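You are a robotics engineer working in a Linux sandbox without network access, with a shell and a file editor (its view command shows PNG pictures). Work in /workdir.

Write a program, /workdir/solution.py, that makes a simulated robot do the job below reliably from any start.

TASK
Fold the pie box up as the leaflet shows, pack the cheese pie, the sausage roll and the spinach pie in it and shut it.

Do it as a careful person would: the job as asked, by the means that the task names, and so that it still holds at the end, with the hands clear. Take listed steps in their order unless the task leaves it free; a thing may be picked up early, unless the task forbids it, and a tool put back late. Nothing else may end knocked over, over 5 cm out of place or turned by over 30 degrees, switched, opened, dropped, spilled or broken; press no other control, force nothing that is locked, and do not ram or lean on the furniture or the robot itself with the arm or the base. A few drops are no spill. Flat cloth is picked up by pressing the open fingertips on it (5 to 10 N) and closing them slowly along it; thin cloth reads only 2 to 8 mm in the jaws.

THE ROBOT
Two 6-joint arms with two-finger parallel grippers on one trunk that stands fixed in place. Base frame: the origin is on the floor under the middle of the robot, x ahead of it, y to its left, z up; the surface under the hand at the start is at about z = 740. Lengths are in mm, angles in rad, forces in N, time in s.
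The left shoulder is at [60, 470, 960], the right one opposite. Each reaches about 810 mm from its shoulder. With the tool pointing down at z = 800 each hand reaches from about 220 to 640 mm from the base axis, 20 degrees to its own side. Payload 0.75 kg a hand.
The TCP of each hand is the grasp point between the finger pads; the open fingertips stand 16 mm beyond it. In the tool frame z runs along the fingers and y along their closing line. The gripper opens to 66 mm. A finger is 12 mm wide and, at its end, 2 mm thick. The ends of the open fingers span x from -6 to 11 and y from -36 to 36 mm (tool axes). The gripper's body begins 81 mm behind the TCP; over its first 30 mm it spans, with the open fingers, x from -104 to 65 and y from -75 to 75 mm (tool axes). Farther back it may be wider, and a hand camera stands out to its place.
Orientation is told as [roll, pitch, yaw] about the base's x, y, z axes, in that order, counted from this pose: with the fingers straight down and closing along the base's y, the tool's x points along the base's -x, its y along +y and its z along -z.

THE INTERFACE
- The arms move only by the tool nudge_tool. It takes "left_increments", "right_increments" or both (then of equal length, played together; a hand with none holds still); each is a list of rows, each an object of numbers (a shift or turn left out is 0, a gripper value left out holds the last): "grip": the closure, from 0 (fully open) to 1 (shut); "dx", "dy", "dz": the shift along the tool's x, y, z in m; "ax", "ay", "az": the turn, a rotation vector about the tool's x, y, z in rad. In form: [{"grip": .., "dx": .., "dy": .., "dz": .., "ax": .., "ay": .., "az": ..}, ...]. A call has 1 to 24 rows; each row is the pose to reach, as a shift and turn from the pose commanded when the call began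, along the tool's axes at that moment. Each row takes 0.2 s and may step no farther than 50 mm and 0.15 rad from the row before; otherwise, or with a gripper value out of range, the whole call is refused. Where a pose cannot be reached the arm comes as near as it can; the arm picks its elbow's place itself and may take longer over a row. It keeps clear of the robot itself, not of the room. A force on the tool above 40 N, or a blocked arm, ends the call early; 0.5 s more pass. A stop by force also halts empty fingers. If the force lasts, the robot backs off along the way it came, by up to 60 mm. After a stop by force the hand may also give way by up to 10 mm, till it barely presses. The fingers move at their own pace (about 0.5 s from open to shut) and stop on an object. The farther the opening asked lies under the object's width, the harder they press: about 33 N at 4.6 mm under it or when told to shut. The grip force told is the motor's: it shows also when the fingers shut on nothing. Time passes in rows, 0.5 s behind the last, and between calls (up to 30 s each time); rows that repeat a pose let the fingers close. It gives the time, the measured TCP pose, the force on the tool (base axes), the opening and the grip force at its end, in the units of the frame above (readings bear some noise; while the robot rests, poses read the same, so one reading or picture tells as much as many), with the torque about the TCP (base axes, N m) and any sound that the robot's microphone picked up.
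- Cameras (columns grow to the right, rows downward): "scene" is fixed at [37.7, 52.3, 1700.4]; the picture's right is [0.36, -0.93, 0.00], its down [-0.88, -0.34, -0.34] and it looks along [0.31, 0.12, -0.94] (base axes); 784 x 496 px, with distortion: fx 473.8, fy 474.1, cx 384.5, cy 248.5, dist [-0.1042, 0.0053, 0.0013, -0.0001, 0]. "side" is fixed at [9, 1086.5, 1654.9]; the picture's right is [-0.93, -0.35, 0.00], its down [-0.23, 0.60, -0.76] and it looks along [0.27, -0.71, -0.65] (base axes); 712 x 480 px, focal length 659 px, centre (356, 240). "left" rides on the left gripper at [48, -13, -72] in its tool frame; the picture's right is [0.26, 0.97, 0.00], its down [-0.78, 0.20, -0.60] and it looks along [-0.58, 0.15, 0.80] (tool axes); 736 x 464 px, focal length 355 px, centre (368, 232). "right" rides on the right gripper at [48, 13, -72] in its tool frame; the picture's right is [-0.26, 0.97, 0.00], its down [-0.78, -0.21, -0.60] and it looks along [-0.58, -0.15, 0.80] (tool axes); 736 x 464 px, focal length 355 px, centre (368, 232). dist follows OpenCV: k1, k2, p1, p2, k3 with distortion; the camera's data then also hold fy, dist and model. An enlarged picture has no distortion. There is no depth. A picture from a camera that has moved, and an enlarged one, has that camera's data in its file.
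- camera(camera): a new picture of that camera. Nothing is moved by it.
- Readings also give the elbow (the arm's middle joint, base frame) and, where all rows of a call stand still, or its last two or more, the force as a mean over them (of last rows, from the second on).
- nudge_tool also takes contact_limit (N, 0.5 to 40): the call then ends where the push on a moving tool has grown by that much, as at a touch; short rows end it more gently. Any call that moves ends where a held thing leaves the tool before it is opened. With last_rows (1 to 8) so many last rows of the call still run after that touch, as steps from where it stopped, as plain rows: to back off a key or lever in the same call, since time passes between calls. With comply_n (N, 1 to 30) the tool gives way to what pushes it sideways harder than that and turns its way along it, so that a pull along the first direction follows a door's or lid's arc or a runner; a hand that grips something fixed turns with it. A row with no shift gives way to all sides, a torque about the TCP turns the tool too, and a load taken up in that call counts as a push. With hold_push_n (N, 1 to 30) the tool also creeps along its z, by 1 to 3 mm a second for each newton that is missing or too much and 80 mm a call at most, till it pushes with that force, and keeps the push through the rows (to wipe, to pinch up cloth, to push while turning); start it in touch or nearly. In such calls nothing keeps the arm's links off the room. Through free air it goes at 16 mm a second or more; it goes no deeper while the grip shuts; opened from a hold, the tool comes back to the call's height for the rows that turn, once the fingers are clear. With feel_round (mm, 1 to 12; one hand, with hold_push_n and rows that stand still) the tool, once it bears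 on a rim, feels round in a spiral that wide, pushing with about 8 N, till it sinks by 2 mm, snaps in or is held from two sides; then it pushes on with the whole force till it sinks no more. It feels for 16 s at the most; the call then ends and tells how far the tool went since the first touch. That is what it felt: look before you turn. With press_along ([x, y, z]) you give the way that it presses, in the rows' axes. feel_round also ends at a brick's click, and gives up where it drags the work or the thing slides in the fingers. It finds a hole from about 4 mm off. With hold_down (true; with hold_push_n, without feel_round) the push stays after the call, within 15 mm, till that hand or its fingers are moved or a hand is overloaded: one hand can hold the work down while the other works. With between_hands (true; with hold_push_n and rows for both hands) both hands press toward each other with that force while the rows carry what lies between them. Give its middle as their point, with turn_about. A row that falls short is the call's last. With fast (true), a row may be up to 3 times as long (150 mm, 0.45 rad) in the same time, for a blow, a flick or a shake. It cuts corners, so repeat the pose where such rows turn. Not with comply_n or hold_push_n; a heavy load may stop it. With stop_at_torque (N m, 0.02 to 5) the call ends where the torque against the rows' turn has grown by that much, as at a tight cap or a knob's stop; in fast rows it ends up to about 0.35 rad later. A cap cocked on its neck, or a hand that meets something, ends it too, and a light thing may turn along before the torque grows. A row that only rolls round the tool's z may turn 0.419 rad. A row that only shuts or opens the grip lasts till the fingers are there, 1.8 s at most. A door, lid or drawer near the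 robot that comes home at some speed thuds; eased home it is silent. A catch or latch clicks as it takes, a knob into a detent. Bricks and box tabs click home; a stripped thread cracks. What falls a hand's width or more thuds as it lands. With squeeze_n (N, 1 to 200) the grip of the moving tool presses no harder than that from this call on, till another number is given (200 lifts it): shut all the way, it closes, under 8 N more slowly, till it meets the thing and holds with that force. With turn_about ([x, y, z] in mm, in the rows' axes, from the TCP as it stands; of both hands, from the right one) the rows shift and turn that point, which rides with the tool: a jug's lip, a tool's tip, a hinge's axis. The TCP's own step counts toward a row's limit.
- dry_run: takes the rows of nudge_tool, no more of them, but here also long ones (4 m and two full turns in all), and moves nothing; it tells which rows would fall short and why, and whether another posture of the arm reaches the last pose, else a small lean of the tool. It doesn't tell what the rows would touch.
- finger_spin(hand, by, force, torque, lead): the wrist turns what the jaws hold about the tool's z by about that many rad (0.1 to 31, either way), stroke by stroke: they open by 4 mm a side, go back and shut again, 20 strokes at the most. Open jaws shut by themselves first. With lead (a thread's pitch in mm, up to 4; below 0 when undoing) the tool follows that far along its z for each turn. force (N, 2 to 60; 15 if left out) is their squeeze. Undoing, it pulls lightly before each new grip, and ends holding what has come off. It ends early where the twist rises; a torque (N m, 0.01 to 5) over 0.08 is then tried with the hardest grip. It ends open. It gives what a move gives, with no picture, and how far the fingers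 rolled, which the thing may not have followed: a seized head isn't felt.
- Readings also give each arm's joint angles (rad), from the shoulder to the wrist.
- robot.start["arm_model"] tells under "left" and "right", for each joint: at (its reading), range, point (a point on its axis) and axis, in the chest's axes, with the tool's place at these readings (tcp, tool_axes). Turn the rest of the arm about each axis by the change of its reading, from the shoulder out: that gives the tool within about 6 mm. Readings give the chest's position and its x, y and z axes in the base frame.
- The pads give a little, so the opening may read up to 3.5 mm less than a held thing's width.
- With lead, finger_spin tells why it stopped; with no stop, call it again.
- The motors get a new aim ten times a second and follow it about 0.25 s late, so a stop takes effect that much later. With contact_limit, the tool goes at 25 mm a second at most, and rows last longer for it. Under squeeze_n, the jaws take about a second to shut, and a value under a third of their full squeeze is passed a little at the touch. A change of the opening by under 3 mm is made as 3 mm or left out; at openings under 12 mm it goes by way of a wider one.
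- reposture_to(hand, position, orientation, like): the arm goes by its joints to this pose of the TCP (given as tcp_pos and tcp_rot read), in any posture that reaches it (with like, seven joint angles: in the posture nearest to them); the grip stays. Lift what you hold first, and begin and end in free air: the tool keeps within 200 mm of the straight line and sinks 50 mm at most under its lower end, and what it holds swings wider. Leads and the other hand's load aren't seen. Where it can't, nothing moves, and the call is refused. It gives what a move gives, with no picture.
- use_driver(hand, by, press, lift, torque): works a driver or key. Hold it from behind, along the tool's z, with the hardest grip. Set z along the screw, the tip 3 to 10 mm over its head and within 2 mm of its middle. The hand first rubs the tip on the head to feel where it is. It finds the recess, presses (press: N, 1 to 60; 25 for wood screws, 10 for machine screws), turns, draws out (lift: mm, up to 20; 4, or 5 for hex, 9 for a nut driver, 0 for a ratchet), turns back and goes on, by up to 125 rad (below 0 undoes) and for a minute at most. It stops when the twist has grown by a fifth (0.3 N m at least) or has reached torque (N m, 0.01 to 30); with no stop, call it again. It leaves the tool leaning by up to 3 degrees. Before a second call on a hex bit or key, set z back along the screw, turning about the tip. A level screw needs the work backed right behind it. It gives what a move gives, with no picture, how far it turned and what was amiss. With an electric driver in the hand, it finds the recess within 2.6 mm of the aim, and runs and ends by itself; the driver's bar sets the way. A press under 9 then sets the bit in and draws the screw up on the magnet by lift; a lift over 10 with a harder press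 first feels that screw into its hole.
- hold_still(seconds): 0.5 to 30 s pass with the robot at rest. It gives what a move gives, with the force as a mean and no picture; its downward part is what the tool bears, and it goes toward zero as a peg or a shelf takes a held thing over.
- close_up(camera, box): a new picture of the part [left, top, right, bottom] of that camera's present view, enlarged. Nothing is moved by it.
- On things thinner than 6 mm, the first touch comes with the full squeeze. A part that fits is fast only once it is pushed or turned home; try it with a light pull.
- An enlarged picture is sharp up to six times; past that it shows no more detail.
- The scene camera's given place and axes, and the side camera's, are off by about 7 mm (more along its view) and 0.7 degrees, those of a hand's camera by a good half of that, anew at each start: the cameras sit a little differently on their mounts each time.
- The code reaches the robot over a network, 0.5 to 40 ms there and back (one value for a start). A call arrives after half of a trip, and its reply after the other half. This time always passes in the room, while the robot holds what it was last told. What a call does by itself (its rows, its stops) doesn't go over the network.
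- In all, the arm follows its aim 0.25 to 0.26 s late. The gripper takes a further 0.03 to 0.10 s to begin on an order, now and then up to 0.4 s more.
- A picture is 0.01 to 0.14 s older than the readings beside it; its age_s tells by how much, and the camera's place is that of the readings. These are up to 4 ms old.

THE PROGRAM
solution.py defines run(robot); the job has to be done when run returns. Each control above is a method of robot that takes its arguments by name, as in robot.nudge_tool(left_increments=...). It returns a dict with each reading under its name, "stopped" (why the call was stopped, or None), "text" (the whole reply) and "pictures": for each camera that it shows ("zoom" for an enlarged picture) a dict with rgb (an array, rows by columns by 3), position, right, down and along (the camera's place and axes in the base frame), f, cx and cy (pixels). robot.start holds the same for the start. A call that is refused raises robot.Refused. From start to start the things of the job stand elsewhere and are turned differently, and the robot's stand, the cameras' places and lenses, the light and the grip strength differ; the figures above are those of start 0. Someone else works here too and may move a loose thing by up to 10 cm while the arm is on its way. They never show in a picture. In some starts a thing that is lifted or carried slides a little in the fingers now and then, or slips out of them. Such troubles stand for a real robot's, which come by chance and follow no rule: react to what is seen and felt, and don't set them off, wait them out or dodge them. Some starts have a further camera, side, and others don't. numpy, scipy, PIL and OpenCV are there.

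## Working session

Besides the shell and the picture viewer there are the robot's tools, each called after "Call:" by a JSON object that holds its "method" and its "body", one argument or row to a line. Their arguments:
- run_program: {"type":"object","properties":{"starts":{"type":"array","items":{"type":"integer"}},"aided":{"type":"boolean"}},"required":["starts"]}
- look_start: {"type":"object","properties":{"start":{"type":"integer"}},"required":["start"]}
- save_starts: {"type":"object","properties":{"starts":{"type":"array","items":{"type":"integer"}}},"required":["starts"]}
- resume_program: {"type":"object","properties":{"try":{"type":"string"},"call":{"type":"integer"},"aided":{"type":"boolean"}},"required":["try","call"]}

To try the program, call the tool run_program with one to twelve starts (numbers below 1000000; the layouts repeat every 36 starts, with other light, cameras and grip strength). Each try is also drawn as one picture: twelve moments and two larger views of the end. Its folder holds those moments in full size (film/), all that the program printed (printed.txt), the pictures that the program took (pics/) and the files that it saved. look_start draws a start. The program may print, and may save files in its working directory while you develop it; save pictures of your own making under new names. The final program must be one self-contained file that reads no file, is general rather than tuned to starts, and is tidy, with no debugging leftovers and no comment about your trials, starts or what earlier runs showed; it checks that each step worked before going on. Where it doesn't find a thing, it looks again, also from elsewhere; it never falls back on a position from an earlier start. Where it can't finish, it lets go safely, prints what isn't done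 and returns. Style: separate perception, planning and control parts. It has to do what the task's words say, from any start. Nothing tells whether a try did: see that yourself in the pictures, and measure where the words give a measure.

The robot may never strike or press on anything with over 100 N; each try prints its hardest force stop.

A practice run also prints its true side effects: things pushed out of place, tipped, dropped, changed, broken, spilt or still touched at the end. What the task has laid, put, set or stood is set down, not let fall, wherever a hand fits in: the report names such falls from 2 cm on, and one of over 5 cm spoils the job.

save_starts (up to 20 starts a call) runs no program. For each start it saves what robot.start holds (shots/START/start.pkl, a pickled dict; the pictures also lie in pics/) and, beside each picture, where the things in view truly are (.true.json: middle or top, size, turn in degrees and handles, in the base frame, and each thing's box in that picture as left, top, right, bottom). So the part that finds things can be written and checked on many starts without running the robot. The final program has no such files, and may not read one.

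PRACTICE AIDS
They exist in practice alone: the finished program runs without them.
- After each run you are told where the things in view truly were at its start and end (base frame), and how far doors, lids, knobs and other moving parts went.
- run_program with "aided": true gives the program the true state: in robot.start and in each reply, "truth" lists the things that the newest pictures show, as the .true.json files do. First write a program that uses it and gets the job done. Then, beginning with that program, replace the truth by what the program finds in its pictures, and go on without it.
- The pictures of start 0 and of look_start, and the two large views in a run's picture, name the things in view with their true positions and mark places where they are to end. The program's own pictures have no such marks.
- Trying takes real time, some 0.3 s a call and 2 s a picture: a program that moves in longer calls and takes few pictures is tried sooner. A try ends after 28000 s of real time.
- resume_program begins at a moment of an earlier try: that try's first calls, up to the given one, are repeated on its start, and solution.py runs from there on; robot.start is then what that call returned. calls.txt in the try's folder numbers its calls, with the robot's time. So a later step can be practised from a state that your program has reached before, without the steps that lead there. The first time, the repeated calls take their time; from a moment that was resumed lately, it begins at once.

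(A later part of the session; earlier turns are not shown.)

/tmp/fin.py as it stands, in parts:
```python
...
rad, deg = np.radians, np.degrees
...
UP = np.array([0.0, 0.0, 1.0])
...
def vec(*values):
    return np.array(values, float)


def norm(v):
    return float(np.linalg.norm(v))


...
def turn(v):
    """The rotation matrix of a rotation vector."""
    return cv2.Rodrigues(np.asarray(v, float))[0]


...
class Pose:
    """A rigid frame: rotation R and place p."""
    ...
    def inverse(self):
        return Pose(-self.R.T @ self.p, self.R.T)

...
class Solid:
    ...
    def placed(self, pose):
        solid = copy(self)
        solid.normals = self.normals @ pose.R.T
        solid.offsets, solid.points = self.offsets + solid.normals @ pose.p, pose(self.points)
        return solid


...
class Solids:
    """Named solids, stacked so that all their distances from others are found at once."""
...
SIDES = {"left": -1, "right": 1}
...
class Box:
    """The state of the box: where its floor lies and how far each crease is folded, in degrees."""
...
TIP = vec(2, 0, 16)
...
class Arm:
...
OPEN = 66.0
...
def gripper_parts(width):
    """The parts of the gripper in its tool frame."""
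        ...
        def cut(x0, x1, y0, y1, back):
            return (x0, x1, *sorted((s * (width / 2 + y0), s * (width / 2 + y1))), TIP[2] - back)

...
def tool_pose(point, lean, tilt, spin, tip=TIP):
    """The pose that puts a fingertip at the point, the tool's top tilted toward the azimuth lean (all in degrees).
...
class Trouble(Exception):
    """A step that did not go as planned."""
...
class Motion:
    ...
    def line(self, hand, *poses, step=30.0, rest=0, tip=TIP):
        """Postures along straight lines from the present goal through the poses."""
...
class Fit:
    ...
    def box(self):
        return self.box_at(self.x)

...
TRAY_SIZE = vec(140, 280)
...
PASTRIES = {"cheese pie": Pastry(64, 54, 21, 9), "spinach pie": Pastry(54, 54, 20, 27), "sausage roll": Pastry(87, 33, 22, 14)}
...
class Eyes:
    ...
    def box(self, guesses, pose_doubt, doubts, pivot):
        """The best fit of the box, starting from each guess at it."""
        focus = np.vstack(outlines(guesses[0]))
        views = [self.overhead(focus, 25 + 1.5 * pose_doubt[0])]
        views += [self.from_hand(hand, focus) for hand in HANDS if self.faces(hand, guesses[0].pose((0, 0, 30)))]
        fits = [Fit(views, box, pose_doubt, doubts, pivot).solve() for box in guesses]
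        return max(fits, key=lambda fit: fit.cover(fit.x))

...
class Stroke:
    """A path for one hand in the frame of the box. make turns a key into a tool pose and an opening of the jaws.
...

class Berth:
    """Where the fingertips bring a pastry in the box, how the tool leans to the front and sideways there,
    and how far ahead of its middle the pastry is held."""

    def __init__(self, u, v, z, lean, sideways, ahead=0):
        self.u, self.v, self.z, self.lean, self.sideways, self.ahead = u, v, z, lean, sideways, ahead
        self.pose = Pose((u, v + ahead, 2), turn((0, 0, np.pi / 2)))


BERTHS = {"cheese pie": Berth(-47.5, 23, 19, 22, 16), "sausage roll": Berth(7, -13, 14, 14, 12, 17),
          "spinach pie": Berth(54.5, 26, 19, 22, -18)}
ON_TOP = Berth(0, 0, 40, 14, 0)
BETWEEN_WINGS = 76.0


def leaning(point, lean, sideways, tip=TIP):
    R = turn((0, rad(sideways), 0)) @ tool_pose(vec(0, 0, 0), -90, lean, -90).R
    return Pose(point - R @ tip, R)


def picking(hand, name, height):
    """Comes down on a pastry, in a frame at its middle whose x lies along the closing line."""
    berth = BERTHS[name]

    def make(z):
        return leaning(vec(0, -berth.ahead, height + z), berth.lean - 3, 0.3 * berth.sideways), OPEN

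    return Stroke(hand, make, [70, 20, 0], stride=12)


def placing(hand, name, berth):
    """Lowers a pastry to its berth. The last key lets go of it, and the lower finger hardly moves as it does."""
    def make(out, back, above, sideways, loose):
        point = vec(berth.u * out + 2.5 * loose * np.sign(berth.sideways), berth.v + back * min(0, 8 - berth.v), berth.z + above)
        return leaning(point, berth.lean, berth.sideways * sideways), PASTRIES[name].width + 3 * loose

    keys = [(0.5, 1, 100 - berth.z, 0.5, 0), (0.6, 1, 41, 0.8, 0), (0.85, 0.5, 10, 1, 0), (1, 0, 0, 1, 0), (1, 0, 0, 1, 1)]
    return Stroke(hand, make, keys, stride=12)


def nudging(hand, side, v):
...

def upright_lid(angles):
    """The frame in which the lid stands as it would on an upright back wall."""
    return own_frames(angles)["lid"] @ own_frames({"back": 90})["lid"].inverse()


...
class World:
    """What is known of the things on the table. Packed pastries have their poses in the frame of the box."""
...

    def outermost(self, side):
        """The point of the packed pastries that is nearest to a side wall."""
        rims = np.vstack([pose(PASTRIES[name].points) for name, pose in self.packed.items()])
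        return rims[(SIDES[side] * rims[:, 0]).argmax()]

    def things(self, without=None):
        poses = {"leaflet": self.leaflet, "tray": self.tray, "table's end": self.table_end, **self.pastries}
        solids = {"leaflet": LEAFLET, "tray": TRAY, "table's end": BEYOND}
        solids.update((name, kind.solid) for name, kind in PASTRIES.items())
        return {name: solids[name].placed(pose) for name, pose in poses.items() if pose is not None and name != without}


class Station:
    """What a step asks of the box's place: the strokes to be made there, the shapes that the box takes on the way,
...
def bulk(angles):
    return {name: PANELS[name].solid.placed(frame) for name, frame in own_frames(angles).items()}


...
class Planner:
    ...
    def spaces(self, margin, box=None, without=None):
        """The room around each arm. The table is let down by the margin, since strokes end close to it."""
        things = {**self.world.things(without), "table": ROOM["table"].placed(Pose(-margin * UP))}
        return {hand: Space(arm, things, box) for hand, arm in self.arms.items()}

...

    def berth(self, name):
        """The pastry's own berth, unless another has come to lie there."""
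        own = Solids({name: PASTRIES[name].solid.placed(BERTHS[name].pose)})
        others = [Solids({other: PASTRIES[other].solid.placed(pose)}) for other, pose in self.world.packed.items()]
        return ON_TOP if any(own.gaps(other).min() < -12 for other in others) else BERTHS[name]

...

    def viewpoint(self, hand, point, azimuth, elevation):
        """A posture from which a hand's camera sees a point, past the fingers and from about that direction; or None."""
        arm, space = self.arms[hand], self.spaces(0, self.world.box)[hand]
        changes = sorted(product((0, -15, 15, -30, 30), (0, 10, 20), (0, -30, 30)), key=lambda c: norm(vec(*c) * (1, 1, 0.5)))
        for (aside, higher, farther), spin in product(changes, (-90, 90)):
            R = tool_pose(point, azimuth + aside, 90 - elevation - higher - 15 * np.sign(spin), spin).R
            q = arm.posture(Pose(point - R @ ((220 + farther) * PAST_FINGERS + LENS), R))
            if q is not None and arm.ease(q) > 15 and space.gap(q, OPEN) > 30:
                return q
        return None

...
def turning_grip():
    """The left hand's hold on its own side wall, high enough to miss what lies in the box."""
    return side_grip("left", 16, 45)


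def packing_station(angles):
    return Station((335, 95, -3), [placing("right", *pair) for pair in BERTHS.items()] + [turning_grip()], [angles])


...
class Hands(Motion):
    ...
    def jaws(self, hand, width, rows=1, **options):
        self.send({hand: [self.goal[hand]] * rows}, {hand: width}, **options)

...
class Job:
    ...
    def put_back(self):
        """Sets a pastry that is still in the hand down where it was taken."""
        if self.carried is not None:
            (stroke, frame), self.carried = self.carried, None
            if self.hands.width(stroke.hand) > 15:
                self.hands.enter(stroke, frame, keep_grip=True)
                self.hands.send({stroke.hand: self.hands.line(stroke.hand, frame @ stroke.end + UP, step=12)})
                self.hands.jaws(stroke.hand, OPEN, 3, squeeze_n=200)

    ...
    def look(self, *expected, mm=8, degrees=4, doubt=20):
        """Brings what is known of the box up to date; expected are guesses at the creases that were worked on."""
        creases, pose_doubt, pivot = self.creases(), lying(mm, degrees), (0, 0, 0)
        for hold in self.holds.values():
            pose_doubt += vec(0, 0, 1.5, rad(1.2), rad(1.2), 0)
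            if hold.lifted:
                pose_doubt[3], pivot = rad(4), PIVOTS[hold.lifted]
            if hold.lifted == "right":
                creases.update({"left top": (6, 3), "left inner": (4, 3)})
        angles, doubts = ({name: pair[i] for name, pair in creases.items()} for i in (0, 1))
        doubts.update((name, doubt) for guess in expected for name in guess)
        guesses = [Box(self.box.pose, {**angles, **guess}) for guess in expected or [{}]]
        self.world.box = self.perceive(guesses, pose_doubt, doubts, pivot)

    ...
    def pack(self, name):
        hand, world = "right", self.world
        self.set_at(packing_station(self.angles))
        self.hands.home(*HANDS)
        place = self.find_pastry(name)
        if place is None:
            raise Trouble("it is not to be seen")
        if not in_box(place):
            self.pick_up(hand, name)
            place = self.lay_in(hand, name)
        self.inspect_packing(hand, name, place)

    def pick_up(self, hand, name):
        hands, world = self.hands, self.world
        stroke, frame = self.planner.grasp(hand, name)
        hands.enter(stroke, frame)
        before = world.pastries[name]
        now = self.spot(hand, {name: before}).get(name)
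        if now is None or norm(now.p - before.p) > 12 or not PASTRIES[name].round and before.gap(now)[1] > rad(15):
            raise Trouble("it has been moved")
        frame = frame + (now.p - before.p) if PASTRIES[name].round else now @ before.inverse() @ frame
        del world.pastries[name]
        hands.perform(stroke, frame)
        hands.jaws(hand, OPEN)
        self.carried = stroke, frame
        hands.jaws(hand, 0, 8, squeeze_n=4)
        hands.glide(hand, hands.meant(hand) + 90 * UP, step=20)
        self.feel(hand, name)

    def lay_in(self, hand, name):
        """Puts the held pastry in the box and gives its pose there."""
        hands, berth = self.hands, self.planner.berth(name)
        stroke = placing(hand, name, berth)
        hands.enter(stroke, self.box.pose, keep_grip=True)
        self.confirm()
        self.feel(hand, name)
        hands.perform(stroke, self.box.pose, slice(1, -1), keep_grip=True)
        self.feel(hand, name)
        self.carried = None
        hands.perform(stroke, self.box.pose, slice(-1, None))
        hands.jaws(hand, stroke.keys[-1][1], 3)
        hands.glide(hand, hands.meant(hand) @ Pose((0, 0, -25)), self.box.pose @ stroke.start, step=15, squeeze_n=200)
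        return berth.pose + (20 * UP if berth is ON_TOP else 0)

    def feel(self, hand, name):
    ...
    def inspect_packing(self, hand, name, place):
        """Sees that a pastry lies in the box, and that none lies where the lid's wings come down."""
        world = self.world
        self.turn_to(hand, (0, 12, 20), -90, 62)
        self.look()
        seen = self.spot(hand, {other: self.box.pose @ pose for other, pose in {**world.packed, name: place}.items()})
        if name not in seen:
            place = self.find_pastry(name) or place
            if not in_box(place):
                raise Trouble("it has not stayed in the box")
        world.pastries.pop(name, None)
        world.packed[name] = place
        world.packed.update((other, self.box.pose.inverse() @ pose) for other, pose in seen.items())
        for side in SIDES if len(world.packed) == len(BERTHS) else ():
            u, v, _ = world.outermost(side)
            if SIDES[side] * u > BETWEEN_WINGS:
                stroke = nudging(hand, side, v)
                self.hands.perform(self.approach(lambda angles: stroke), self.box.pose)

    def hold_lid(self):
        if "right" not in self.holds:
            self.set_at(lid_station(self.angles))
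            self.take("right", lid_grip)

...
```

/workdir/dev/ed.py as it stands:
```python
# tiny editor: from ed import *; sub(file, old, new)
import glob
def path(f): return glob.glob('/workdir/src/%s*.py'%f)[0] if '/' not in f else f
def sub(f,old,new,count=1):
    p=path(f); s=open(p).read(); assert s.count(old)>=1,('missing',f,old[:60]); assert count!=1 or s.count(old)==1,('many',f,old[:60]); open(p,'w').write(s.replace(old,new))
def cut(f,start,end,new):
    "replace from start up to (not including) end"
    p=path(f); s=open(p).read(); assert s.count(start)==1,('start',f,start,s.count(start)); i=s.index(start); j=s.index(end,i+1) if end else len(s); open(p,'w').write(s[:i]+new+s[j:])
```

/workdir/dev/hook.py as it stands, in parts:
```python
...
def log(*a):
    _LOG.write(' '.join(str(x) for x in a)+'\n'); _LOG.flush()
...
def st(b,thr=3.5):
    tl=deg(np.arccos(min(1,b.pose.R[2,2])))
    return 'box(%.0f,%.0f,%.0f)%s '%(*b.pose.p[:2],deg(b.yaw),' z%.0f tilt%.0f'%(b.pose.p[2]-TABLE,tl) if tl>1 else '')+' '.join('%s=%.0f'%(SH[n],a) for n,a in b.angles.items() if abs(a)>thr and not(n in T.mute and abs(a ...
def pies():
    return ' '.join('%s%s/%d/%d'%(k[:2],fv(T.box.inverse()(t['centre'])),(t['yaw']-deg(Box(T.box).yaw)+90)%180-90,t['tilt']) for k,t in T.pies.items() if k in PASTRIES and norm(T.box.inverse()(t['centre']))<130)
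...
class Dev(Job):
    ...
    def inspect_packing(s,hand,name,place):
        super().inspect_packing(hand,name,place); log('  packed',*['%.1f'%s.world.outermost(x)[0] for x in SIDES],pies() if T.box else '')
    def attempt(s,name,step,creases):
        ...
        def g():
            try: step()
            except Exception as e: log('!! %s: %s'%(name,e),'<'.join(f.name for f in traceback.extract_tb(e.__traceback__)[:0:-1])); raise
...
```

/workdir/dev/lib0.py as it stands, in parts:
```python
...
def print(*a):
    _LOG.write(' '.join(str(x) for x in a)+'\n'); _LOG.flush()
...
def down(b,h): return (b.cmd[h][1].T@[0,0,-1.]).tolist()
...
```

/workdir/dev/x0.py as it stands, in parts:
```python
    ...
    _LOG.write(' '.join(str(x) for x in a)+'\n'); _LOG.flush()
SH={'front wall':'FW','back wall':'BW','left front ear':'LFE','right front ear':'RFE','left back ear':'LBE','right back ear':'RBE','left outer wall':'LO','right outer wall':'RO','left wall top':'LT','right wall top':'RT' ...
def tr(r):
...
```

```bash
cd /workdir && python3 - <<'E'
import sys; sys.path.insert(0,'dev')
from ed import *
cut('h_','class Berth:','def upright_lid','''class Berth:
    """Where a pastry is set down in the box, and how the tool is held there to keep clear of the walls and the lid.

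    The jaws hold a pie from the left and the right, and the roll, which lies across, from the front and the back.
    """

    def __init__(self, name, u, v, above=0):
        self.kind, self.place = PASTRIES[name], vec(u, v, above)
        if name == "sausage roll":
            spin, self.lean, self.sideways = 90, 3, -np.clip(11 + 0.55 * v, 0, 31)
        else:
            spin, self.lean, self.sideways = 0, 10 + 0.4 * max(0, v + 5), -np.sign(u) * np.clip(abs(u) - 28, 0, 20)
        self.turned = turn((0, 0, rad(spin)))
        self.pose = Pose(self.place + 2 * UP, turn((0, 0, rad(spin + 90))))


BERTHS = {"cheese pie": (-37, -15), "sausage roll": (27, 37), "spinach pie": (38, -19)}


def leaning(height, lean, sideways):
    """The tool with its fingertips over the origin, closing along x, its top leaning toward -y and toward +x."""
    R = turn((0, rad(sideways), 0)) @ tool_pose(vec(0, 0, 0), -90, lean, -90).R
    return Pose(height * UP - R @ TIP, R)


def picking(hand, berth, height):
    """Comes down on a pastry, in a frame at its middle whose x lies along the closing line."""
    width, sideways = min(OPEN, berth.kind.width + 21), 0.4 * berth.sideways
    height += max(0, width / 2 * np.sin(rad(abs(sideways))) - 3)
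    return Stroke(hand, lambda z: (leaning(height + z, berth.lean - 3, sideways), width), [70, 20, 0], stride=12)


def placing(hand, berth):
    """Lowers a pastry from over the box's middle to its berth. The last key lets go of it."""
    aside = vec(-0.2 * berth.place[0], -6 - berth.place[1], 0)

    def make(share, above, loose):
        tool = leaning(15 + 0.08 * abs(berth.sideways) + above, berth.lean, berth.sideways)
        return Pose(berth.place + share * aside, berth.turned) @ tool, berth.kind.width + 4 * loose

    return Stroke(hand, make, [(1, 85, 0), (0.1, 22, 0), (0, 0, 0), (0, 0, 1)], stride=12)


''')
cut('i_','    def outermost','    def things','''    def room(self, berth):
        """How far a pastry and the fingers stay from those that are packed, and from where the lid's flaps come down."""
        rim = berth.pose(berth.kind.points)[:, :2]
        fingers = berth.pose(np.outer((-1, 0, 1), (0, berth.kind.width / 2 + 5, 0)))[:, :2]
        gaps = [79 - np.abs(rim[:, 0]).max(), 56 + rim[:, 1].min(), 3 * (57 - rim[:, 1].max())]
        for name, pose in self.packed.items():
            other = cv2.convexHull(np.float32(pose(PASTRIES[name].points)[:, :2]))
            gaps += [-cv2.pointPolygonTest(other, tuple(point), True) for point in (*rim[24:48], *fingers)]
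        return min(gaps)

''')
cut('i_','    def berth(self','    def viewpoint(','''    def berth(self, hand, name):
        """The place nearest to the pastry's own at which it has room; where there is none, on top of the others."""
        own, space = vec(*BERTHS[name]), self.spaces(0)[hand]
        shifts = product(range(-84, 85, 4), range(-52, 53, 4))
        options = [(Berth(name, *(own + shift)), norm(shift)) for shift in shifts if all(np.abs(own + shift) < (54, 40))]
        scores = [min(self.world.room(berth), 8) - 0.04 * distance for berth, distance in options]
        for i in np.argsort(scores)[:-9:-1]:
            if scores[i] > -9 and self.postures(placing(hand, options[i][0]), self.world.box.pose, space, -3):
                return options[i][0]
        return Berth(name, 0, 0, 22)

    def grasp(self, hand, name, berth):
        """The stroke that takes a pastry, and the frame that it is made in."""
        pose = self.world.pastries[name]
        on_tray = self.world.tray is not None and all(np.abs(self.world.tray.inverse()(pose.p)[:2]) < TRAY_SIZE / 2)
        stroke, options = picking(hand, berth, 11 if on_tray else 8), []
        space = self.spaces(10, self.world.box, name)[hand]
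        for yaw in rad(range(0, 360, 15) if berth.kind.round else (90, 270)):
            frame = pose @ Pose(R=turn((0, 0, yaw)))
            postures = self.postures(stroke, frame, space, -3, ("table", "tray"))
            if postures:
                q = postures[-1]
                ease, gap = min(space.arm.ease(q), 40), min(space.gap(q, stroke.keys[-1][1], ("table", "tray")), 12)
                options.append((abs(q[5]) - 0.05 * ease - 0.3 * gap, frame))
        if not options:
            raise Trouble("the %s is out of reach" % name)
        return stroke, min(options, key=lambda option: option[0])[1]

''')
sub('i_','''    return Station((335, 95, -3), [placing("right", *pair) for pair in BERTHS.items()] + [turning_grip()], [angles])''',
'''    strokes = [placing("right", Berth(name, *place)) for name, place in BERTHS.items()]
    return Station((335, 95, -3), strokes + [turning_grip()], [angles])''')
sub('k_','''            self.pick_up(hand, name)
            place = self.lay_in(hand, name)
''','''            berth = self.planner.berth(hand, name)
            self.pick_up(hand, name, berth)
            self.lay_in(hand, name, berth)
            place = berth.pose
''')
sub('k_','''    def pick_up(self, hand, name):
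        hands, world = self.hands, self.world
        stroke, frame = self.planner.grasp(hand, name)''','''    def pick_up(self, hand, name, berth):
        hands, world = self.hands, self.world
        stroke, frame = self.planner.grasp(hand, name, berth)''')
sub('k_','''        hands.jaws(hand, OPEN)
        self.carried''','''        hands.jaws(hand, stroke.keys[-1][1])
        self.carried''')
sub('k_','''self.hands.jaws(stroke.hand, OPEN, 3, squeeze_n=200)''','''self.hands.jaws(stroke.hand, stroke.keys[-1][1], 3, squeeze_n=200)''')
sub('k_','''    def lay_in(self, hand, name):
        """Puts the held pastry in the box and gives its pose there."""
        hands, berth = self.hands, self.planner.berth(name)
        stroke = placing(hand, name, berth)
''','''    def lay_in(self, hand, name, berth):
        hands, stroke = self.hands, placing(hand, berth)
''')
sub('k_','''        return berth.pose + (20 * UP if berth is ON_TOP else 0)
''','')
sub('k_','''"""Sees that a pastry lies in the box, and that none lies where the lid's wings come down."""''','''"""Sees that a pastry lies in the box, and where all lie that are in it."""''')
cut('k_','''        for side in SIDES if len(world.packed)''','''
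    def hold_lid''','')
sub('dev/hook.py',"""log('  packed',*['%.1f'%s.world.outermost(x)[0] for x in SIDES],pies()""","""log('  packed',pies()""")
E
./mk final out=/tmp/fin.py; grep -n "leaning(\|nudging\|ON_TOP\|BETWEEN" src/*.py dev/fake*.py; cat > /tmp/t.py <<'E'
import sys; sys.path.insert(0,'/tmp')
from fin import *
ang=Box(Pose()).angles; ang.update({n:90 for n in ang if n not in('floor','lid','tuck') and 'wing' not in n})
S=Solids(bulk(ang)); w=World()
for n,p in BERTHS.items():
    b=Berth(n,*p); st=placing('right',b); print(n,b.lean,b.sideways,'room',w.room(b)); w.packed[n]=b.pose
    for leg in st.legs:
        for pose,wd in leg:
            G=Solids({k:v.placed(pose) for k,v in gripper_parts(round(wd)).items()}); g=G.gaps(S); o=[]
            for nm in('front','back','lid','left inner','right inner','floor'):
                j=S.names.index(nm); o.append('%s %.0f %s'%(nm,g[:,j].min(),G.names[g[:,j].argmin()][-6:]))
            print('  ',np.round(pose(TIP)),*o,sep=' | ')
E
python3 /tmp/t.py
```

```text
src/h_moves.py:225:def leaning(height, lean, sideways):
src/h_moves.py:235:    return Stroke(hand, lambda z: (leaning(height + z, berth.lean - 3, sideways), width), [70, 20, 0], stride=12)
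src/h_moves.py:243:        tool = leaning(15 + 0.08 * abs(berth.sideways) + above, berth.lean, berth.sideways)
cheese pie 10.0 9 room 9.076996247635705
   | [-30.  -6. 101.] | front 40 finger | back 56 finger | lid 17 camera | left inner 39 finger | right inner 64 finger | floor 84 finger
   | [-31.  -7.  90.] | front 34 finger | back 56 finger | lid 19 camera | left inner 28 finger | right inner 59 finger | floor 77 finger
   | [-32.  -9.  80.] | front 31 finger | back 57 finger | lid 22 camera | left inner 24 finger | right inner 55 finger | floor 71 finger
   | [-33. -10.  69.] | front 27 finger | back 58 nuckle | lid 23 camera | left inner 20 finger | right inner 54 nuckle | floor 62 finger
   | [-34. -11.  59.] | front 21 finger | back 59 nuckle | lid 24 camera | left inner 16 finger | right inner 54 nuckle | floor 51 finger
   | [-35. -13.  48.] | front 15 finger | back 61 nuckle | lid 26 camera | left inner 13 finger | right inner 50 rail | floor 41 finger
   | [-36. -14.  38.] | front 11 finger | back 57 camera | lid 27 camera | left inner 11 finger | right inner 41 rail | floor 30 finger
   | [-37. -15.  27.] | front 8 finger | back 47 camera | lid 28 camera | left inner 7 finger | right inner 34 rail | floor 19 finger
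   | [-37. -15.  16.] | front 1 nuckle | back 38 camera | lid 28 camera | left inner 4 finger | right inner 33 rail | floor 8 finger
   | [-37. -15.  16.] | front 1 nuckle | back 38 camera | lid 28 camera | left inner 2 finger | right inner 33 rail | floor 8 finger
sausage roll 3 -31.0 room 8.396440532449096
   | [ 22.  -6. 102.] | front 33 finger | back 47 finger | lid 44 nuckle | left inner 87 rail | right inner 46 finger | floor 86 finger
   | [22. -0. 93.] | front 29 finger | back 42 finger | lid 40 rail | left inner 86 camera | right inner 41 finger | floor 81 finger
   | [23.  5. 84.] | front 25 finger | back 36 finger | lid 34 rail | left inner 76 camera | right inner 37 finger | floor 73 finger
   | [24. 11. 75.] | front 21 finger | back 31 finger | lid 25 rail | left inner 65 camera | right inner 32 finger | floor 64 finger
   | [24. 16. 66.] | front 17 finger | back 25 finger | lid 19 rail | left inner 55 camera | right inner 32 finger | floor 55 finger
   | [25. 22. 57.] | front 14 finger | back 20 finger | lid 16 rail | left inner 53 camera | right inner 26 nuckle | floor 46 finger
   | [26. 27. 48.] | front 15 nuckle | back 14 finger | lid 12 rail | left inner 54 camera | right inner 25 nuckle | floor 37 finger
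   | [26. 33. 39.] | front 13 nuckle | back 9 finger | lid 7 rail | left inner 54 camera | right inner 20 nuckle | floor 28 finger
   | [27. 35. 28.] | front 10 rail | back 7 finger | lid 5 rail | left inner 54 camera | right inner 13 rail | floor 17 finger
   | [27. 37. 17.] | front -0 rail | back 4 finger | lid 2 rail | left inner 55 camera | right inner 11 rail | floor 6 finger
   | [27. 37. 17.] | front -0 rail | back 3 finger | lid 2 rail | left inner 55 camera | right inner 11 rail | floor 5 finger
spinach pie 10.0 -10 room 10.230988742907115
   | [ 30.  -6. 101.] | front 39 finger | back 56 finger | lid 17 camera | left inner 64 finger | right inner 39 finger | floor 83 finger
   | [32. -8. 90.] | front 34 finger | back 57 finger | lid 20 camera | left inner 60 finger | right inner 29 finger | floor 77 finger
   | [ 33. -10.  80.] | front 30 finger | back 58 finger | lid 23 camera | left inner 55 nuckle | right inner 23 finger | floor 70 finger
   | [ 34. -12.  69.] | front 25 finger | back 60 nuckle | lid 25 camera | left inner 53 nuckle | right inner 19 finger | floor 61 finger
   | [ 35. -14.  59.] | front 18 finger | back 62 nuckle | lid 27 camera | left inner 54 nuckle | right inner 15 finger | floor 51 finger
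   | [ 36. -16.  48.] | front 13 finger | back 64 nuckle | lid 29 camera | left inner 48 rail | right inner 13 finger | floor 40 finger
   | [ 37. -18.  38.] | front 10 finger | back 56 camera | lid 31 camera | left inner 42 rail | right inner 10 finger | floor 30 finger
   | [ 38. -18.  27.] | front 4 finger | back 47 camera | lid 31 camera | left inner 34 rail | right inner 7 finger | floor 19 finger
   | [ 38. -19.  16.] | front -1 nuckle | back 38 camera | lid 32 camera | left inner 32 rail | right inner 4 finger | floor 8 finger
   | [ 38. -19.  16.] | front -1 nuckle | back 38 camera | lid 32 camera | left inner 32 rail | right inner 2 finger | floor 7 finger
```

```bash
cd /workdir && python3 - <<'E'
import sys; sys.path.insert(0,'dev')
from ed import *
sub('h_','15 + 0.08 * abs(berth.sideways)','15 + 0.15 * abs(berth.sideways)')
sub('h_','0, 10 + 0.4 * max(0, v + 5)','0, 7 + 0.45 * max(0, v + 8)')
sub('h_','''(-37, -15), "sausage roll": (27, 37), "spinach pie": (38, -19)''','''(-37, -14), "sausage roll": (27, 37), "spinach pie": (38, -18)''')
E
./mk && timeout 550 ./fk 0 3 9 13 16 19 100 101; ./mk from=70:16:322
```

```text
0 y276 ty41 views right 4 [7s] t724 cpu22
9 y315 ty97 views right 4 [19s] [7s] [7s] 
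   !! pack the spinach pie: the spinach pie is out of reach grasp<pick_up<pack
   
   !! pack the spinach pie: the spinach pie is out of reach grasp<pick_up<pack
   t534 cpu44
16 y130 ty-173 views right 4 t697 cpu16
100 y226 ty-13 views right 4 t692 cpu16
3 y175 ty-5 views right 4 t713 cpu17
13 y277 ty0 views right 4 t722 cpu17
19 y202 ty32 views right 4 
   !! pack the spinach pie: the spinach pie is out of reach grasp<pick_up<pack
   
   !! pack the spinach pie: the spinach pie is out of reach grasp<pick_up<pack
   t508 cpu12
101 y307 ty127 views right 4 [13s] [13s] [10s] 
   !! pack the cheese pie: the cheese pie is out of reach grasp<pick_up<pack
   [6s] 
   !! pack the cheese pie: the cheese pie is out of reach grasp<pick_up<pack
   t475 cpu52
```

```bash
cd /workdir && python3 - <<'E'
import sys; sys.path.insert(0,'dev')
from ed import *
cut('h_','def picking(','def placing(','''def picking(hand, berth, height, lean, sideways):
    """Comes down on a pastry, in a frame at its middle whose x lies along the closing line.

    The tool is held much as it will be at the berth, but for the given changes, so that the pastry comes down level.
    """
    width, lean, sideways = min(OPEN, berth.kind.width + 21), berth.lean - 3 + lean, 0.4 * berth.sideways + sideways
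    height += max(0, width / 2 * np.sin(rad(abs(sideways))) - 3)
    return Stroke(hand, lambda z: (leaning(height + z, lean, sideways), width), [70, 20, 0], stride=12)


''')
cut('i_','    def grasp(self','    def viewpoint(','''    def grasp(self, hand, name, berth):
        """The stroke that takes a pastry, and the frame that it is made in. The tool leans more to reach farther."""
        pose, options = self.world.pastries[name], []
        on_tray = self.world.tray is not None and all(np.abs(self.world.tray.inverse()(pose.p)[:2]) < TRAY_SIZE / 2)
        space = self.spaces(10, self.world.box, name)[hand]
        for change in ((0, 0), (7, 0), (14, 0), (21, 0), (21, 7), (21, -7), (28, 7), (28, -7)):
            stroke = picking(hand, berth, 11 if on_tray else 8, *change)
            for yaw in rad(range(0, 360, 15) if berth.kind.round else (90, 270)):
                frame = pose @ Pose(R=turn((0, 0, yaw)))
                postures = self.postures(stroke, frame, space, -3, ("table", "tray"))
                if postures:
                    ease = min(min(space.arm.ease(q) for q in postures), 30)
                    gap = min(space.gap(postures[-1], stroke.keys[-1][1], ("table", "tray")), 12)
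                    cost = abs(postures[-1][5]) + 0.15 * norm(change) - 0.1 * ease - 0.3 * gap
                    options.append((cost, stroke, frame))
            if options and min(option[0] for option in options) < 0.15 * norm(change) - 3:
                break
        if not options:
            raise Trouble("the %s is out of reach" % name)
        return min(options, key=lambda option: option[0])[1:]

''')
E
grep -n "def ease" -A10 src/c_arm.py; ./mk && timeout 550 ./fk 9 19 101 17; ./mk from=70:16:322
```

```text
92:    def ease(self, q):
93-        """About how far the hand can still go, in mm, before a joint meets one of those limits."""
94-        low, high = self.comfort(q)
95-        return float(np.min(np.minimum(q - low, high - q) * (500, 500, 250, 150, 200, 150)))
96-
97-    def solve(self, pose, seed, tip=TIP, slack=0.01):
98-        """Joint readings that bring the tip to its place in the pose, or None.
99-
100-        Joint limits and stretched or singular postures are kept off; for that the tool may turn by slack.
101-        """
102-        goal = self.stand.inverse() @ pose
9 y315 ty97 views right 4 [26s] [9s] [9s] t727 cpu65
101 y307 ty127 views right 4 [12s] [9s] [7s] 
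   !! pack the cheese pie: the cheese pie is out of reach grasp<pick_up<pack
   
   !! pack the cheese pie: the cheese pie is out of reach grasp<pick_up<pack
   t475 cpu40
19 y202 ty32 views right 4 t700 cpu17
17 y54 ty-153 views right 4 t714 cpu16
```

Call:
{"method": "resume_program", "body": {
  "try": "070_start16",
  "call": 322,
  "aided": true
}}

```text
start 16: the program ran to its end; ended at 866 s after 189 calls; force stops 0; side effects: none; picture: runs/072_start16/film.png
truly, at the start (base frame, mm): pie box middle [308.0, 130.0, 741.0], turned -88.0 degrees; cheese pie middle [277.0, -251.0, 754.0], turned -101.0 degrees; pie box inside top [312.0, 130.0, 742.0], turned -88.0 degrees; sausage roll middle [363.0, -268.0, 755.0], turned -101.0 degrees; spinach pie middle [449.0, -284.0, 754.0], turned -101.0 degrees; pastry tray middle [363.0, -268.0, 744.0], turned -101.0 degrees; pie box right inner wall middle [316.0, -61.0, 741.0], turned to 0.0 degrees (shut 90.0, open 0.0); pie box right outer wall middle [313.0, 7.0, 741.0], turned to -0.0 degrees (shut 90.0, open 0.0); pie box right front ear middle [224.0, 12.0, 741.0], turned to -0.0 degrees (shut 90.0, open 0.0); pie box right wall top middle [315.0, -27.0, 741.0], turned to 0.0 degrees (shut 90.0, open 0.0); pie box front wall middle [218.0, 126.0, 741.0], turned to 0.0 degrees (shut 90.0, open 0.0); pie box right back ear middle [402.0, 19.0, 741.0], turned to 0.0 degrees (shut 90.0, open 0.0); pie box back wall middle [398.0, 134.0, 741.0], turned to -0.0 degrees (shut 90.0, open 0.0); pie box right lid wing middle [494.0, 31.0, 741.0], turned to 0.0 degrees (shut 90.0, open 0.0); pie box left front ear middle [214.0, 240.0, 741.0], turned to -0.0 degrees (shut 90.0, open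 0.0); pie box left outer wall middle [303.0, 253.0, 741.0], turned to -0.0 degrees (shut 90.0, open 0.0)
truly, at the end (base frame, mm): pie box middle [371.0, 153.0, 741.0], turned -86.0 degrees; cheese pie middle [358.0, 192.0, 752.0], turned 2.0 degrees; pie box inside top [375.0, 153.0, 742.0], turned -86.0 degrees; spinach pie middle [366.0, 117.0, 752.0], turned 62.0 degrees; pie box left wall top middle [364.0, 241.0, 805.0], turned to 88.5 degrees (shut 90.0, open 0.0); pie box left lid wing middle [363.0, 234.0, 782.0], turned to 92.5 degrees (shut 90.0, open 0.0); pie box left outer wall middle [364.0, 244.0, 773.0], turned to 89.6 degrees (shut 90.0, open 0.0); pie box left inner wall middle [364.0, 239.0, 774.0], turned to 90.9 degrees (shut 90.0, open 0.0); pastry tray middle [363.0, -268.0, 744.0], turned -101.0 degrees; dehumidifier fan middle [480.0, -740.0, 910.0], turned to -0.0 degrees (shut 0.0, open 360.0); pie box lid middle [371.0, 153.0, 806.0], turned to 87.9 degrees (shut 90.0, open 0.0); pie box tuck flap middle [314.0, 149.0, 778.0], turned to 91.7 degrees (shut 90.0, open 0.0); pie box front wall middle [312.0, 149.0, 773.0], turned to 89.3 degrees (shut 90.0, open 0.0); pie box back wall middle [428.0, 157.0, 773.0], turned to 91.1 degrees (shut 90.0, open 0.0); pie box right wall top middle [377.0, 64.0, 805.0], turned to 90.0 degrees (shut 90.0, open 0.0)
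truly, parts that move: pie box right inner wall turns from 90 (shut) to 0 (open) degrees: 0 at the start, 0 to 89.8 on the way, 89.3 at the end; pie box right outer wall turns from 90 (shut) to 0 (open) degrees: -0 at the start, -0 to 89.8 on the way, 89.6 at the end; pie box right front ear turns from 90 (shut) to 0 (open) degrees: -0 at the start, -0 to 89.5 on the way, 89.5 at the end; pie box right wall top turns from 90 (shut) to 0 (open) degrees: 0 at the start, 0 to 90.6 on the way, 90 at the end; pie box front wall turns from 90 (shut) to 0 (open) degrees: 0 at the start, 0 to 90.4 on the way, 89.3 at the end; pie box right back ear turns from 90 (shut) to 0 (open) degrees: 0 at the start, 0 to 0 on the way, 0 at the end; pie box back wall turns from 90 (shut) to 0 (open) degrees: -0 at the start, -0 to 91.2 on the way, 91.1 at the end; pie box right lid wing turns from 90 (shut) to 0 (open) degrees: 0 at the start, -1.5 to 151.8 on the way, 90 at the end
The box is folded, packed and shut.
```

```bash
cd /workdir && ./st 72 'pack|shut' | sed -e 's/ FW~0.*//' | cut -c1-150 | grep -v "^ #[0-9]* [rl]\[" | head -120; tail -3 runs/072_start16/log.txt | cut -c1-250
```

```text
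072_start16
== pack the cheese pie  #323 t563 cpu1 box(410,152,-72) FW=89 BW=89 LFE=90 LBE=90 LO=90 LT=89 LI=92 RFE=90 RBE=90 RO=90 RT=91 RI=90
 #324 pk w28 F[-0 -1 0] in tool [-233 251 -71] z14 yaw-101 tilt0 [92 -0 32]
 #325 pk w28 F[4 9 -1] in tool [-234 252 -2] z14 yaw-101 tilt0 [92 -28 97]
 #326 pk w28 F[4 2 1] in tool [27 199 260] z14 yaw-101 tilt0 [519 -188 268]
 #327 pk w28 F[4 0 1] in tool [53 192 281] z14 yaw-101 tilt0 [547 -267 274]
 #342 pk w66 F[0 -0 2] in tool [-5 1 83] z14 yaw-101 tilt0 [-61 -331 81]
  spot #343 ch [-4 -2] +3
 #344 pk w66 F[0 1 2] in tool [-3 -3 32] z14 yaw-101 tilt0 [-61 -333 30]
 #345 pk w66 F[1 1 2] in tool [-1 -4 13] z14 yaw-101 tilt0 [-61 -332 11]
 #346 pk w66 F[0 0 2] in tool [-1 -4 12] z14 yaw-101 tilt0 [-60 -332 10]
 #347 pk w46 F[2 1 1] in tool [1 -2 10] z15 yaw-98 tilt0 [-62 -332 9]
 #348 pk w46 F[0 -0 -3] in tool [-0 -2 11] z105 yaw-98 tilt3 [-62 -332 100]
 #349 pk w46 F[-5 -10 -2] in tool [5 1 14] z153 yaw93 tilt6 [-20 -23 150]
 #350 pk w46 F[-1 -3 0] in tool [6 1 13] z107 yaw86 tilt8 [-31 -7 104] ch[-29 -4 107]/89/8
 #353 pk w46 F[0 2 2] in tool [5 0 14] z42 yaw87 tilt8 [-37 -16 39] ch[-36 -13 42]/-90/8
 #354 pk w46 F[1 0 1] in tool [5 0 14] z19 yaw87 tilt8 [-38 -17 17] ch[-37 -14 19]/-90/8
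 #355 pk w59 F[1 1 1] in tool [4 3 19] z12 yaw87 tilt0 [-40 -16 15] ch[-37 -13 12]/-90/0
 #356 pk w59 F[1 1 1] in tool [4 3 19] z12 yaw87 tilt0 [-40 -16 15] ch[-37 -13 12]/-90/0
 #357 pk w59 F[-5 -9 -0] in tool [-14 7 103] z12 yaw86 tilt0 [-32 -8 100] ch[-39 -14 12]/89/0
 #358 pk w66 F[3 4 -2] in tool [-35 -35 129] z12 yaw86 tilt0 [-4 -63 120] ch[-39 -14 12]/89/0
  spot #361 ch [3 -2] -3
  packed ch[-39 -14 12]/89/0
== pack the sausage roll  #361 t618 cpu3 box(351,75,-3) FW=89 BW=89 ch[-39 -14 12]/89/0
 #362 pk w66 F[2 1 1] in tool [-31 178 278] z15 yaw-101 tilt0 [2 -526 274] ch[-39 -14 12]/89/0
 #364 pk w54 F[-3 -1 0] in tool [-2 -18 82] z15 yaw-101 tilt0 [26 -346 83] ch[-39 -14 12]/89/0
  spot #365 sa [-4 2] -1
 #366 pk w54 F[1 1 2] in tool [2 -8 33] z15 yaw-101 tilt0 [26 -341 34] ch[-39 -14 12]/89/0
 #367 pk w54 F[0 0 1] in tool [2 -3 13] z15 yaw-101 tilt0 [26 -341 13] ch[-39 -14 12]/89/0
 #368 pk w54 F[1 -1 2] in tool [2 -4 12] z15 yaw-101 tilt0 [25 -341 12] ch[-39 -14 12]/89/0
 #369 pk w28 F[-1 -1 3] in tool [1 -3 10] z16 yaw-102 tilt3 [23 -342 11] ch[-39 -14 12]/89/0
 #370 pk w27 F[-1 -1 -2] in tool [0 -3 12] z106 yaw-102 tilt11 [25 -342 102] ch[-39 -14 12]/89/0
 #371 pk w27 F[-4 -6 -0] in tool [3 2 16] z105 yaw179 tilt30 [19 -7 104] ch[-39 -14 12]/89/0 sa[17 -6 105]/2/30
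 #374 pk w27 F[-5 -7 1] in tool [3 2 15] z42 yaw178 tilt30 [25 28 40] ch[-39 -14 12]/89/0 sa[24 29 42]/1/30
 #375 pk w27 F[-6 -7 3] in tool [3 1 16] z22 yaw178 tilt30 [26 34 21] ch[-39 -15 12]/88/0 sa[25 34 22]/1/30
 #376 pk w37 F[-4 -6 2] in tool [2 -1 26] z13 yaw174 tilt0 [27 34 22] ch[-40 -14 12]/87/0 sa[27 38 13]/-4/0
 #377 pk w37 F[-4 -6 3] in tool [2 -1 26] z13 yaw174 tilt0 [27 34 22] ch[-40 -14 12]/87/0 sa[27 38 13]/-4/0
 #378 pk w37 F[5 7 -2] in tool [-13 -10 118] z13 yaw174 tilt0 [17 -6 107] ch[-40 -14 12]/87/0 sa[27 38 13]/-4/0
 #379 pk w66 F[3 4 -1] in tool [4 30 164] z13 yaw174 tilt0 [-4 -64 120] ch[-40 -14 12]/87/0 sa[27 38 13]/-4/0
  spot #382 ch [2 -3] -2 sa [-3 -2] +2
  packed ch[-40 -14 12]/87/0 sa[27 38 13]/-4/0
== pack the spinach pie  #382 t647 cpu5 box(351,76,-2) FW=90 BW=89 ch[-40 -14 12]/87/0 sa[27 38 13]/-4/0
 #383 pk w66 F[3 1 0] in tool [-119 168 276] z14 yaw-101 tilt0 [-8 -528 273] ch[-40 -14 12]/87/0 sa[27 38 13]/-4/0
 #385 pk w66 F[-4 -1 1] in tool [-8 -5 81] z14 yaw-101 tilt0 [105 -357 80] ch[-40 -14 12]/87/0 sa[27 38 13]/-4/0
  spot #386 sp [-2 -0] +0
 #387 pk w66 F[2 1 2] in tool [-2 -3 33] z14 yaw-101 tilt0 [107 -356 31] ch[-40 -14 12]/87/0 sa[27 38 13]/-4/0
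 #388 pk w66 F[1 0 1] in tool [-1 -1 12] z14 yaw-101 tilt0 [107 -356 11] ch[-40 -14 12]/87/0 sa[27 38 13]/-4/0
 #389 pk w66 F[0 1 1] in tool [-1 -1 12] z14 yaw-101 tilt0 [107 -356 11] ch[-40 -14 12]/87/0 sa[27 38 13]/-4/0
 #390 pk w44 F[0 2 0] in tool [1 1 12] z14 yaw-107 tilt0 [106 -356 10] ch[-40 -14 12]/87/0 sa[27 38 13]/-4/0
 #391 pk w45 F[0 -0 -3] in tool [1 1 11] z104 yaw-107 tilt0 [106 -357 99] ch[-40 -14 12]/87/0 sa[27 38 13]/-4/0
 #392 pk w45 F[-5 -9 -0] in tool [6 0 14] z103 yaw145 tilt7 [26 -8 101] ch[-40 -14 12]/87/0 sa[27 38 13]/-4/0 sp[26 -4 103]/-33/7
 #395 pk w45 F[-0 2 1] in tool [8 0 14] z41 yaw145 tilt10 [34 -18 39] ch[-40 -14 12]/87/0 sa[27 38 13]/-4/0 sp[34 -13 41]/-33/10
 #396 pk w45 F[1 1 2] in tool [7 0 15] z19 yaw145 tilt10 [35 -18 17] ch[-40 -14 12]/87/0 sa[27 38 13]/-4/0 sp[34 -13 19]/-33/10
 #397 pk w58 F[1 3 0] in tool [8 0 19] z12 yaw145 tilt0 [35 -19 14] ch[-40 -14 12]/87/0 sa[27 38 13]/-4/0 sp[35 -13 12]/-33/0
 #398 pk w58 F[0 3 2] in tool [9 1 19] z12 yaw145 tilt0 [34 -20 14] ch[-40 -14 12]/87/0 sa[27 38 13]/-4/0 sp[35 -13 12]/-33/0
 #399 pk w58 F[-5 -8 0] in tool [-12 -8 104] z12 yaw145 tilt0 [29 -9 101] ch[-40 -14 12]/87/0 sa[27 38 13]/-4/0 sp[35 -13 12]/-33/0
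 #400 pk w66 F[3 4 -2] in tool [-35 38 130] z12 yaw145 tilt0 [-3 -64 121] ch[-40 -14 12]/87/0 sa[27 38 13]/-4/0 sp[35 -13 12]/-33/0
  spot #403 ch [2 -3] -2 sa [-3 -3] -6 sp [0 3] +0
  packed ch[-40 -14 12]/87/0 sa[27 38 13]/-4/0 sp[35 -13 12]/-33/0
== shut the lid  #482 t806 cpu14 box(383,153,-85) FW=90 BW=90 TK=64 LW=93 RW=90 ch[-39 -11 12]/87/0 sa[27 39 13]/-1/0 sp[35 -9 12]/-33/0
  look #505 v2 ag0.64/289 1.9s d[-0 -3 3] r[0 0 0] TK-5
END t866 cpu17 box(371,153,-86) FW=89 BW=91 LID=88 TK=92 LW=92 RW=90 ch[-40 -10 12]/88/0 sa[27 40 13]/0/0 sp[36 -7 12]/-32/0
    #499 t834 l[-8 -43 71] w62 F[-3 -4 2] box(371,153,-86) FW=89 BW=91 LID=88 TK=92 LW=92 RW=90 
  look #505 v2 ag0.64/289 1.9s d[-0 -3 3] r[0 0 0] TK-5 
END t866 cpu17 box(371,153,-86) FW=89 BW=91 LID=88 TK=92 LW=92 RW=90 ch[-40 -10 12]/88/0 sa[27 40 13]/0/0 sp[36 -7 12]/-32/0
```

```bash
cd /workdir && V=1 ./st 72 'shut' | cut -c1-190; for s in 11 12 13 14 15; do grep -A40 "== shut" runs/070_start$s/log.txt | grep -v look | tail -5 | cut -c1-140; done
```

```text
072_start16
== shut the lid  #482 t806 cpu14 box(383,153,-85) FW=90 BW=90 TK=64 LW=93 RW=90 ch[-39 -11 12]/87/0 sa[27 39 13]/-1/0 sp[35 -9 12]/-33/0
 #488 l[-9 40 182] w60 F[4 5 1] box(383,153,-85) BW=91 LID=7 TK=73 
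 #489 l[-9 12 162] w60 F[4 5 1] box(383,153,-85) LID=14 TK=90 
 #490 l[-9 -10 135] w57 F[4 5 2] box(382,153,-85) LID=29 TK=98 LW=92 
 #491 l[-9 -8 134] w44 F[-5 -4 3] box(372,152,-85) LID=32 TK=105 
 #492 l[-9 -10 124] w39 F[2 2 2] box(372,152,-85) LID=37 TK=119 
 #493 l[-8 -14 113] w36 F[1 2 0] box(372,152,-85) LID=44 TK=128 
 #494 l[-8 -19 103] w36 F[3 1 -0] box(372,152,-85) LID=52 TK=130 
 #495 l[-8 -24 89] w36 F[1 -1 4] box(373,152,-86) LID=62 TK=129 
 #496 l[-8 -31 90] w52 F[-4 -2 2] box(373,153,-86) TK=105 
 #497 l[-8 -38 87] w62 F[-2 -1 2] box(372,153,-86) FW=89 LID=67 TK=104 
 #498 l[-8 -41 80] w62 F[-3 -3 2] box(371,153,-86) LID=78 TK=100 
 #499 l[-8 -43 71] w62 F[-3 -4 2] box(371,153,-86) LID=88 TK=92 
  look #505 v2 ag0.64/289 1.9s d[-0 -3 3] r[0 0 0] TK-5
END t866 cpu17 box(371,153,-86) FW=89 BW=91 LID=88 TK=92 LW=92 RW=90 ch[-40 -10 12]/88/0 sa[27 40 13]/0/0 sp[36 -7 12]/-32/0
    #504 t868 l[-13 -37 85] w62 F[-2 -1 2] box(379,150,-86) FW=89 BW=91 LID=68 TK=104 LW=90 RW=92 
    #505 t869 l[-13 -40 80] w62 F[-3 -2 2] box(378,150,-86) FW=89 BW=91 LID=79 TK=99 LW=90 RW=92 
    #506 t870 l[-13 -41 70] w62 F[-4 -3 3] box(378,150,-86) FW=89 BW=91 LID=91 TK=89 LW=90 RW=92 
    #507 t881 box(378,150,-86) FW=89 BW=91 LID=91 TK=88 LW=90 RW=92 
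END t902 cpu59 box(378,150,-86) FW=89 BW=91 LID=91 TK=88 LW=90 RW=92 ch[-48 16 12]/-90/0 sa[2 9 13]/-89/0 sp[50 30 12]/-83/0
    #512 t868 l[-9 -32 88] w53 F[-3 -3 2] box(387,154,-84) FW=89 BW=91 LID=67 TK=104 LW=89 RW=89 
    #513 t869 l[-8 -38 85] w62 F[-4 -2 2] box(386,154,-84) FW=89 BW=91 LID=72 TK=103 LW=89 RW=89 
    #514 t870 l[-7 -41 80] w62 F[-4 -2 1] box(385,154,-84) FW=89 BW=91 LID=80 TK=98 LW=89 RW=89 
    #515 t871 l[-8 -42 69] w62 F[-4 -3 2] box(385,154,-84) FW=89 BW=91 LID=90 TK=89 LW=89 RW=89 
END t904 cpu59 box(385,154,-84) FW=89 BW=91 LID=90 TK=89 LW=89 RW=89 ch[-50 24 12]/-90/0 sa[1 4 13]/-90/0 sp[48 28 12]/88/0
    #528 t888 l[-10 -40 86] w63 F[-4 -1 1] box(386,150,-86) FW=89 BW=91 LID=71 TK=103 LW=92 RW=91 
    #529 t889 l[-10 -43 80] w62 F[-3 -1 2] box(385,150,-86) FW=89 BW=91 LID=80 TK=98 LW=92 RW=91 
    #530 t890 l[-10 -44 70] w62 F[-3 -2 3] box(385,150,-86) FW=89 BW=91 LID=90 TK=89 LW=92 RW=91 
    #531 t901 box(385,150,-86) FW=89 BW=91 LID=91 TK=89 LW=92 RW=91 
END t924 cpu63 box(385,150,-86) FW=89 BW=91 LID=91 TK=89 LW=92 RW=91 ch[-50 21 12]/89/0 sa[1 -2 13]/-89/0 sp[47 27 12]/43/0
    #503 t844 l[-15 -47 87] w63 F[-4 -1 1] box(385,145,-87) FW=89 BW=91 LID=70 TK=103 LW=90 RW=91 
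    #504 t845 l[-15 -50 81] w62 F[-3 -4 1] box(384,145,-87) FW=89 BW=91 LID=80 TK=98 LW=90 RW=91 
    #505 t846 l[-15 -51 70] w62 F[-3 -3 2] box(384,145,-87) FW=89 BW=91 LID=90 TK=90 LW=90 RW=91 
    #506 t856 box(384,145,-87) FW=89 BW=91 LID=90 TK=89 LW=90 RW=91 
END t878 cpu59 box(384,145,-87) FW=89 BW=91 LID=90 TK=89 LW=90 RW=91 ch[-49 24 12]/-90/0 sa[2 8 13]/-89/0 sp[49 26 12]/39/0
    #494 t863 l[-10 -33 78] w62 F[-3 -2 2] box(366,151,-86) FW=90 BW=91 LID=80 TK=98 LW=92 RW=91 
    #495 t864 l[-10 -33 69] w62 F[-4 -3 5] box(366,151,-86) FW=89 BW=91 LID=91 TK=89 LW=92 RW=91 
    #496 t875 box(366,151,-86) FW=89 BW=91 LID=91 TK=88 LW=92 RW=91 
    #497 t876 l[-11 -34 125] w62 F[0 1 -3] box(366,151,-86) FW=89 BW=91 LID=90 TK=89 LW=92 RW=91 
END t896 cpu59 box(366,151,-86) FW=89 BW=91 LID=90 TK=89 LW=92 RW=91 ch[-49 21 12]/-90/0 sa[0 7 13]/-89/0 sp[50 28 12]/-33/0
```

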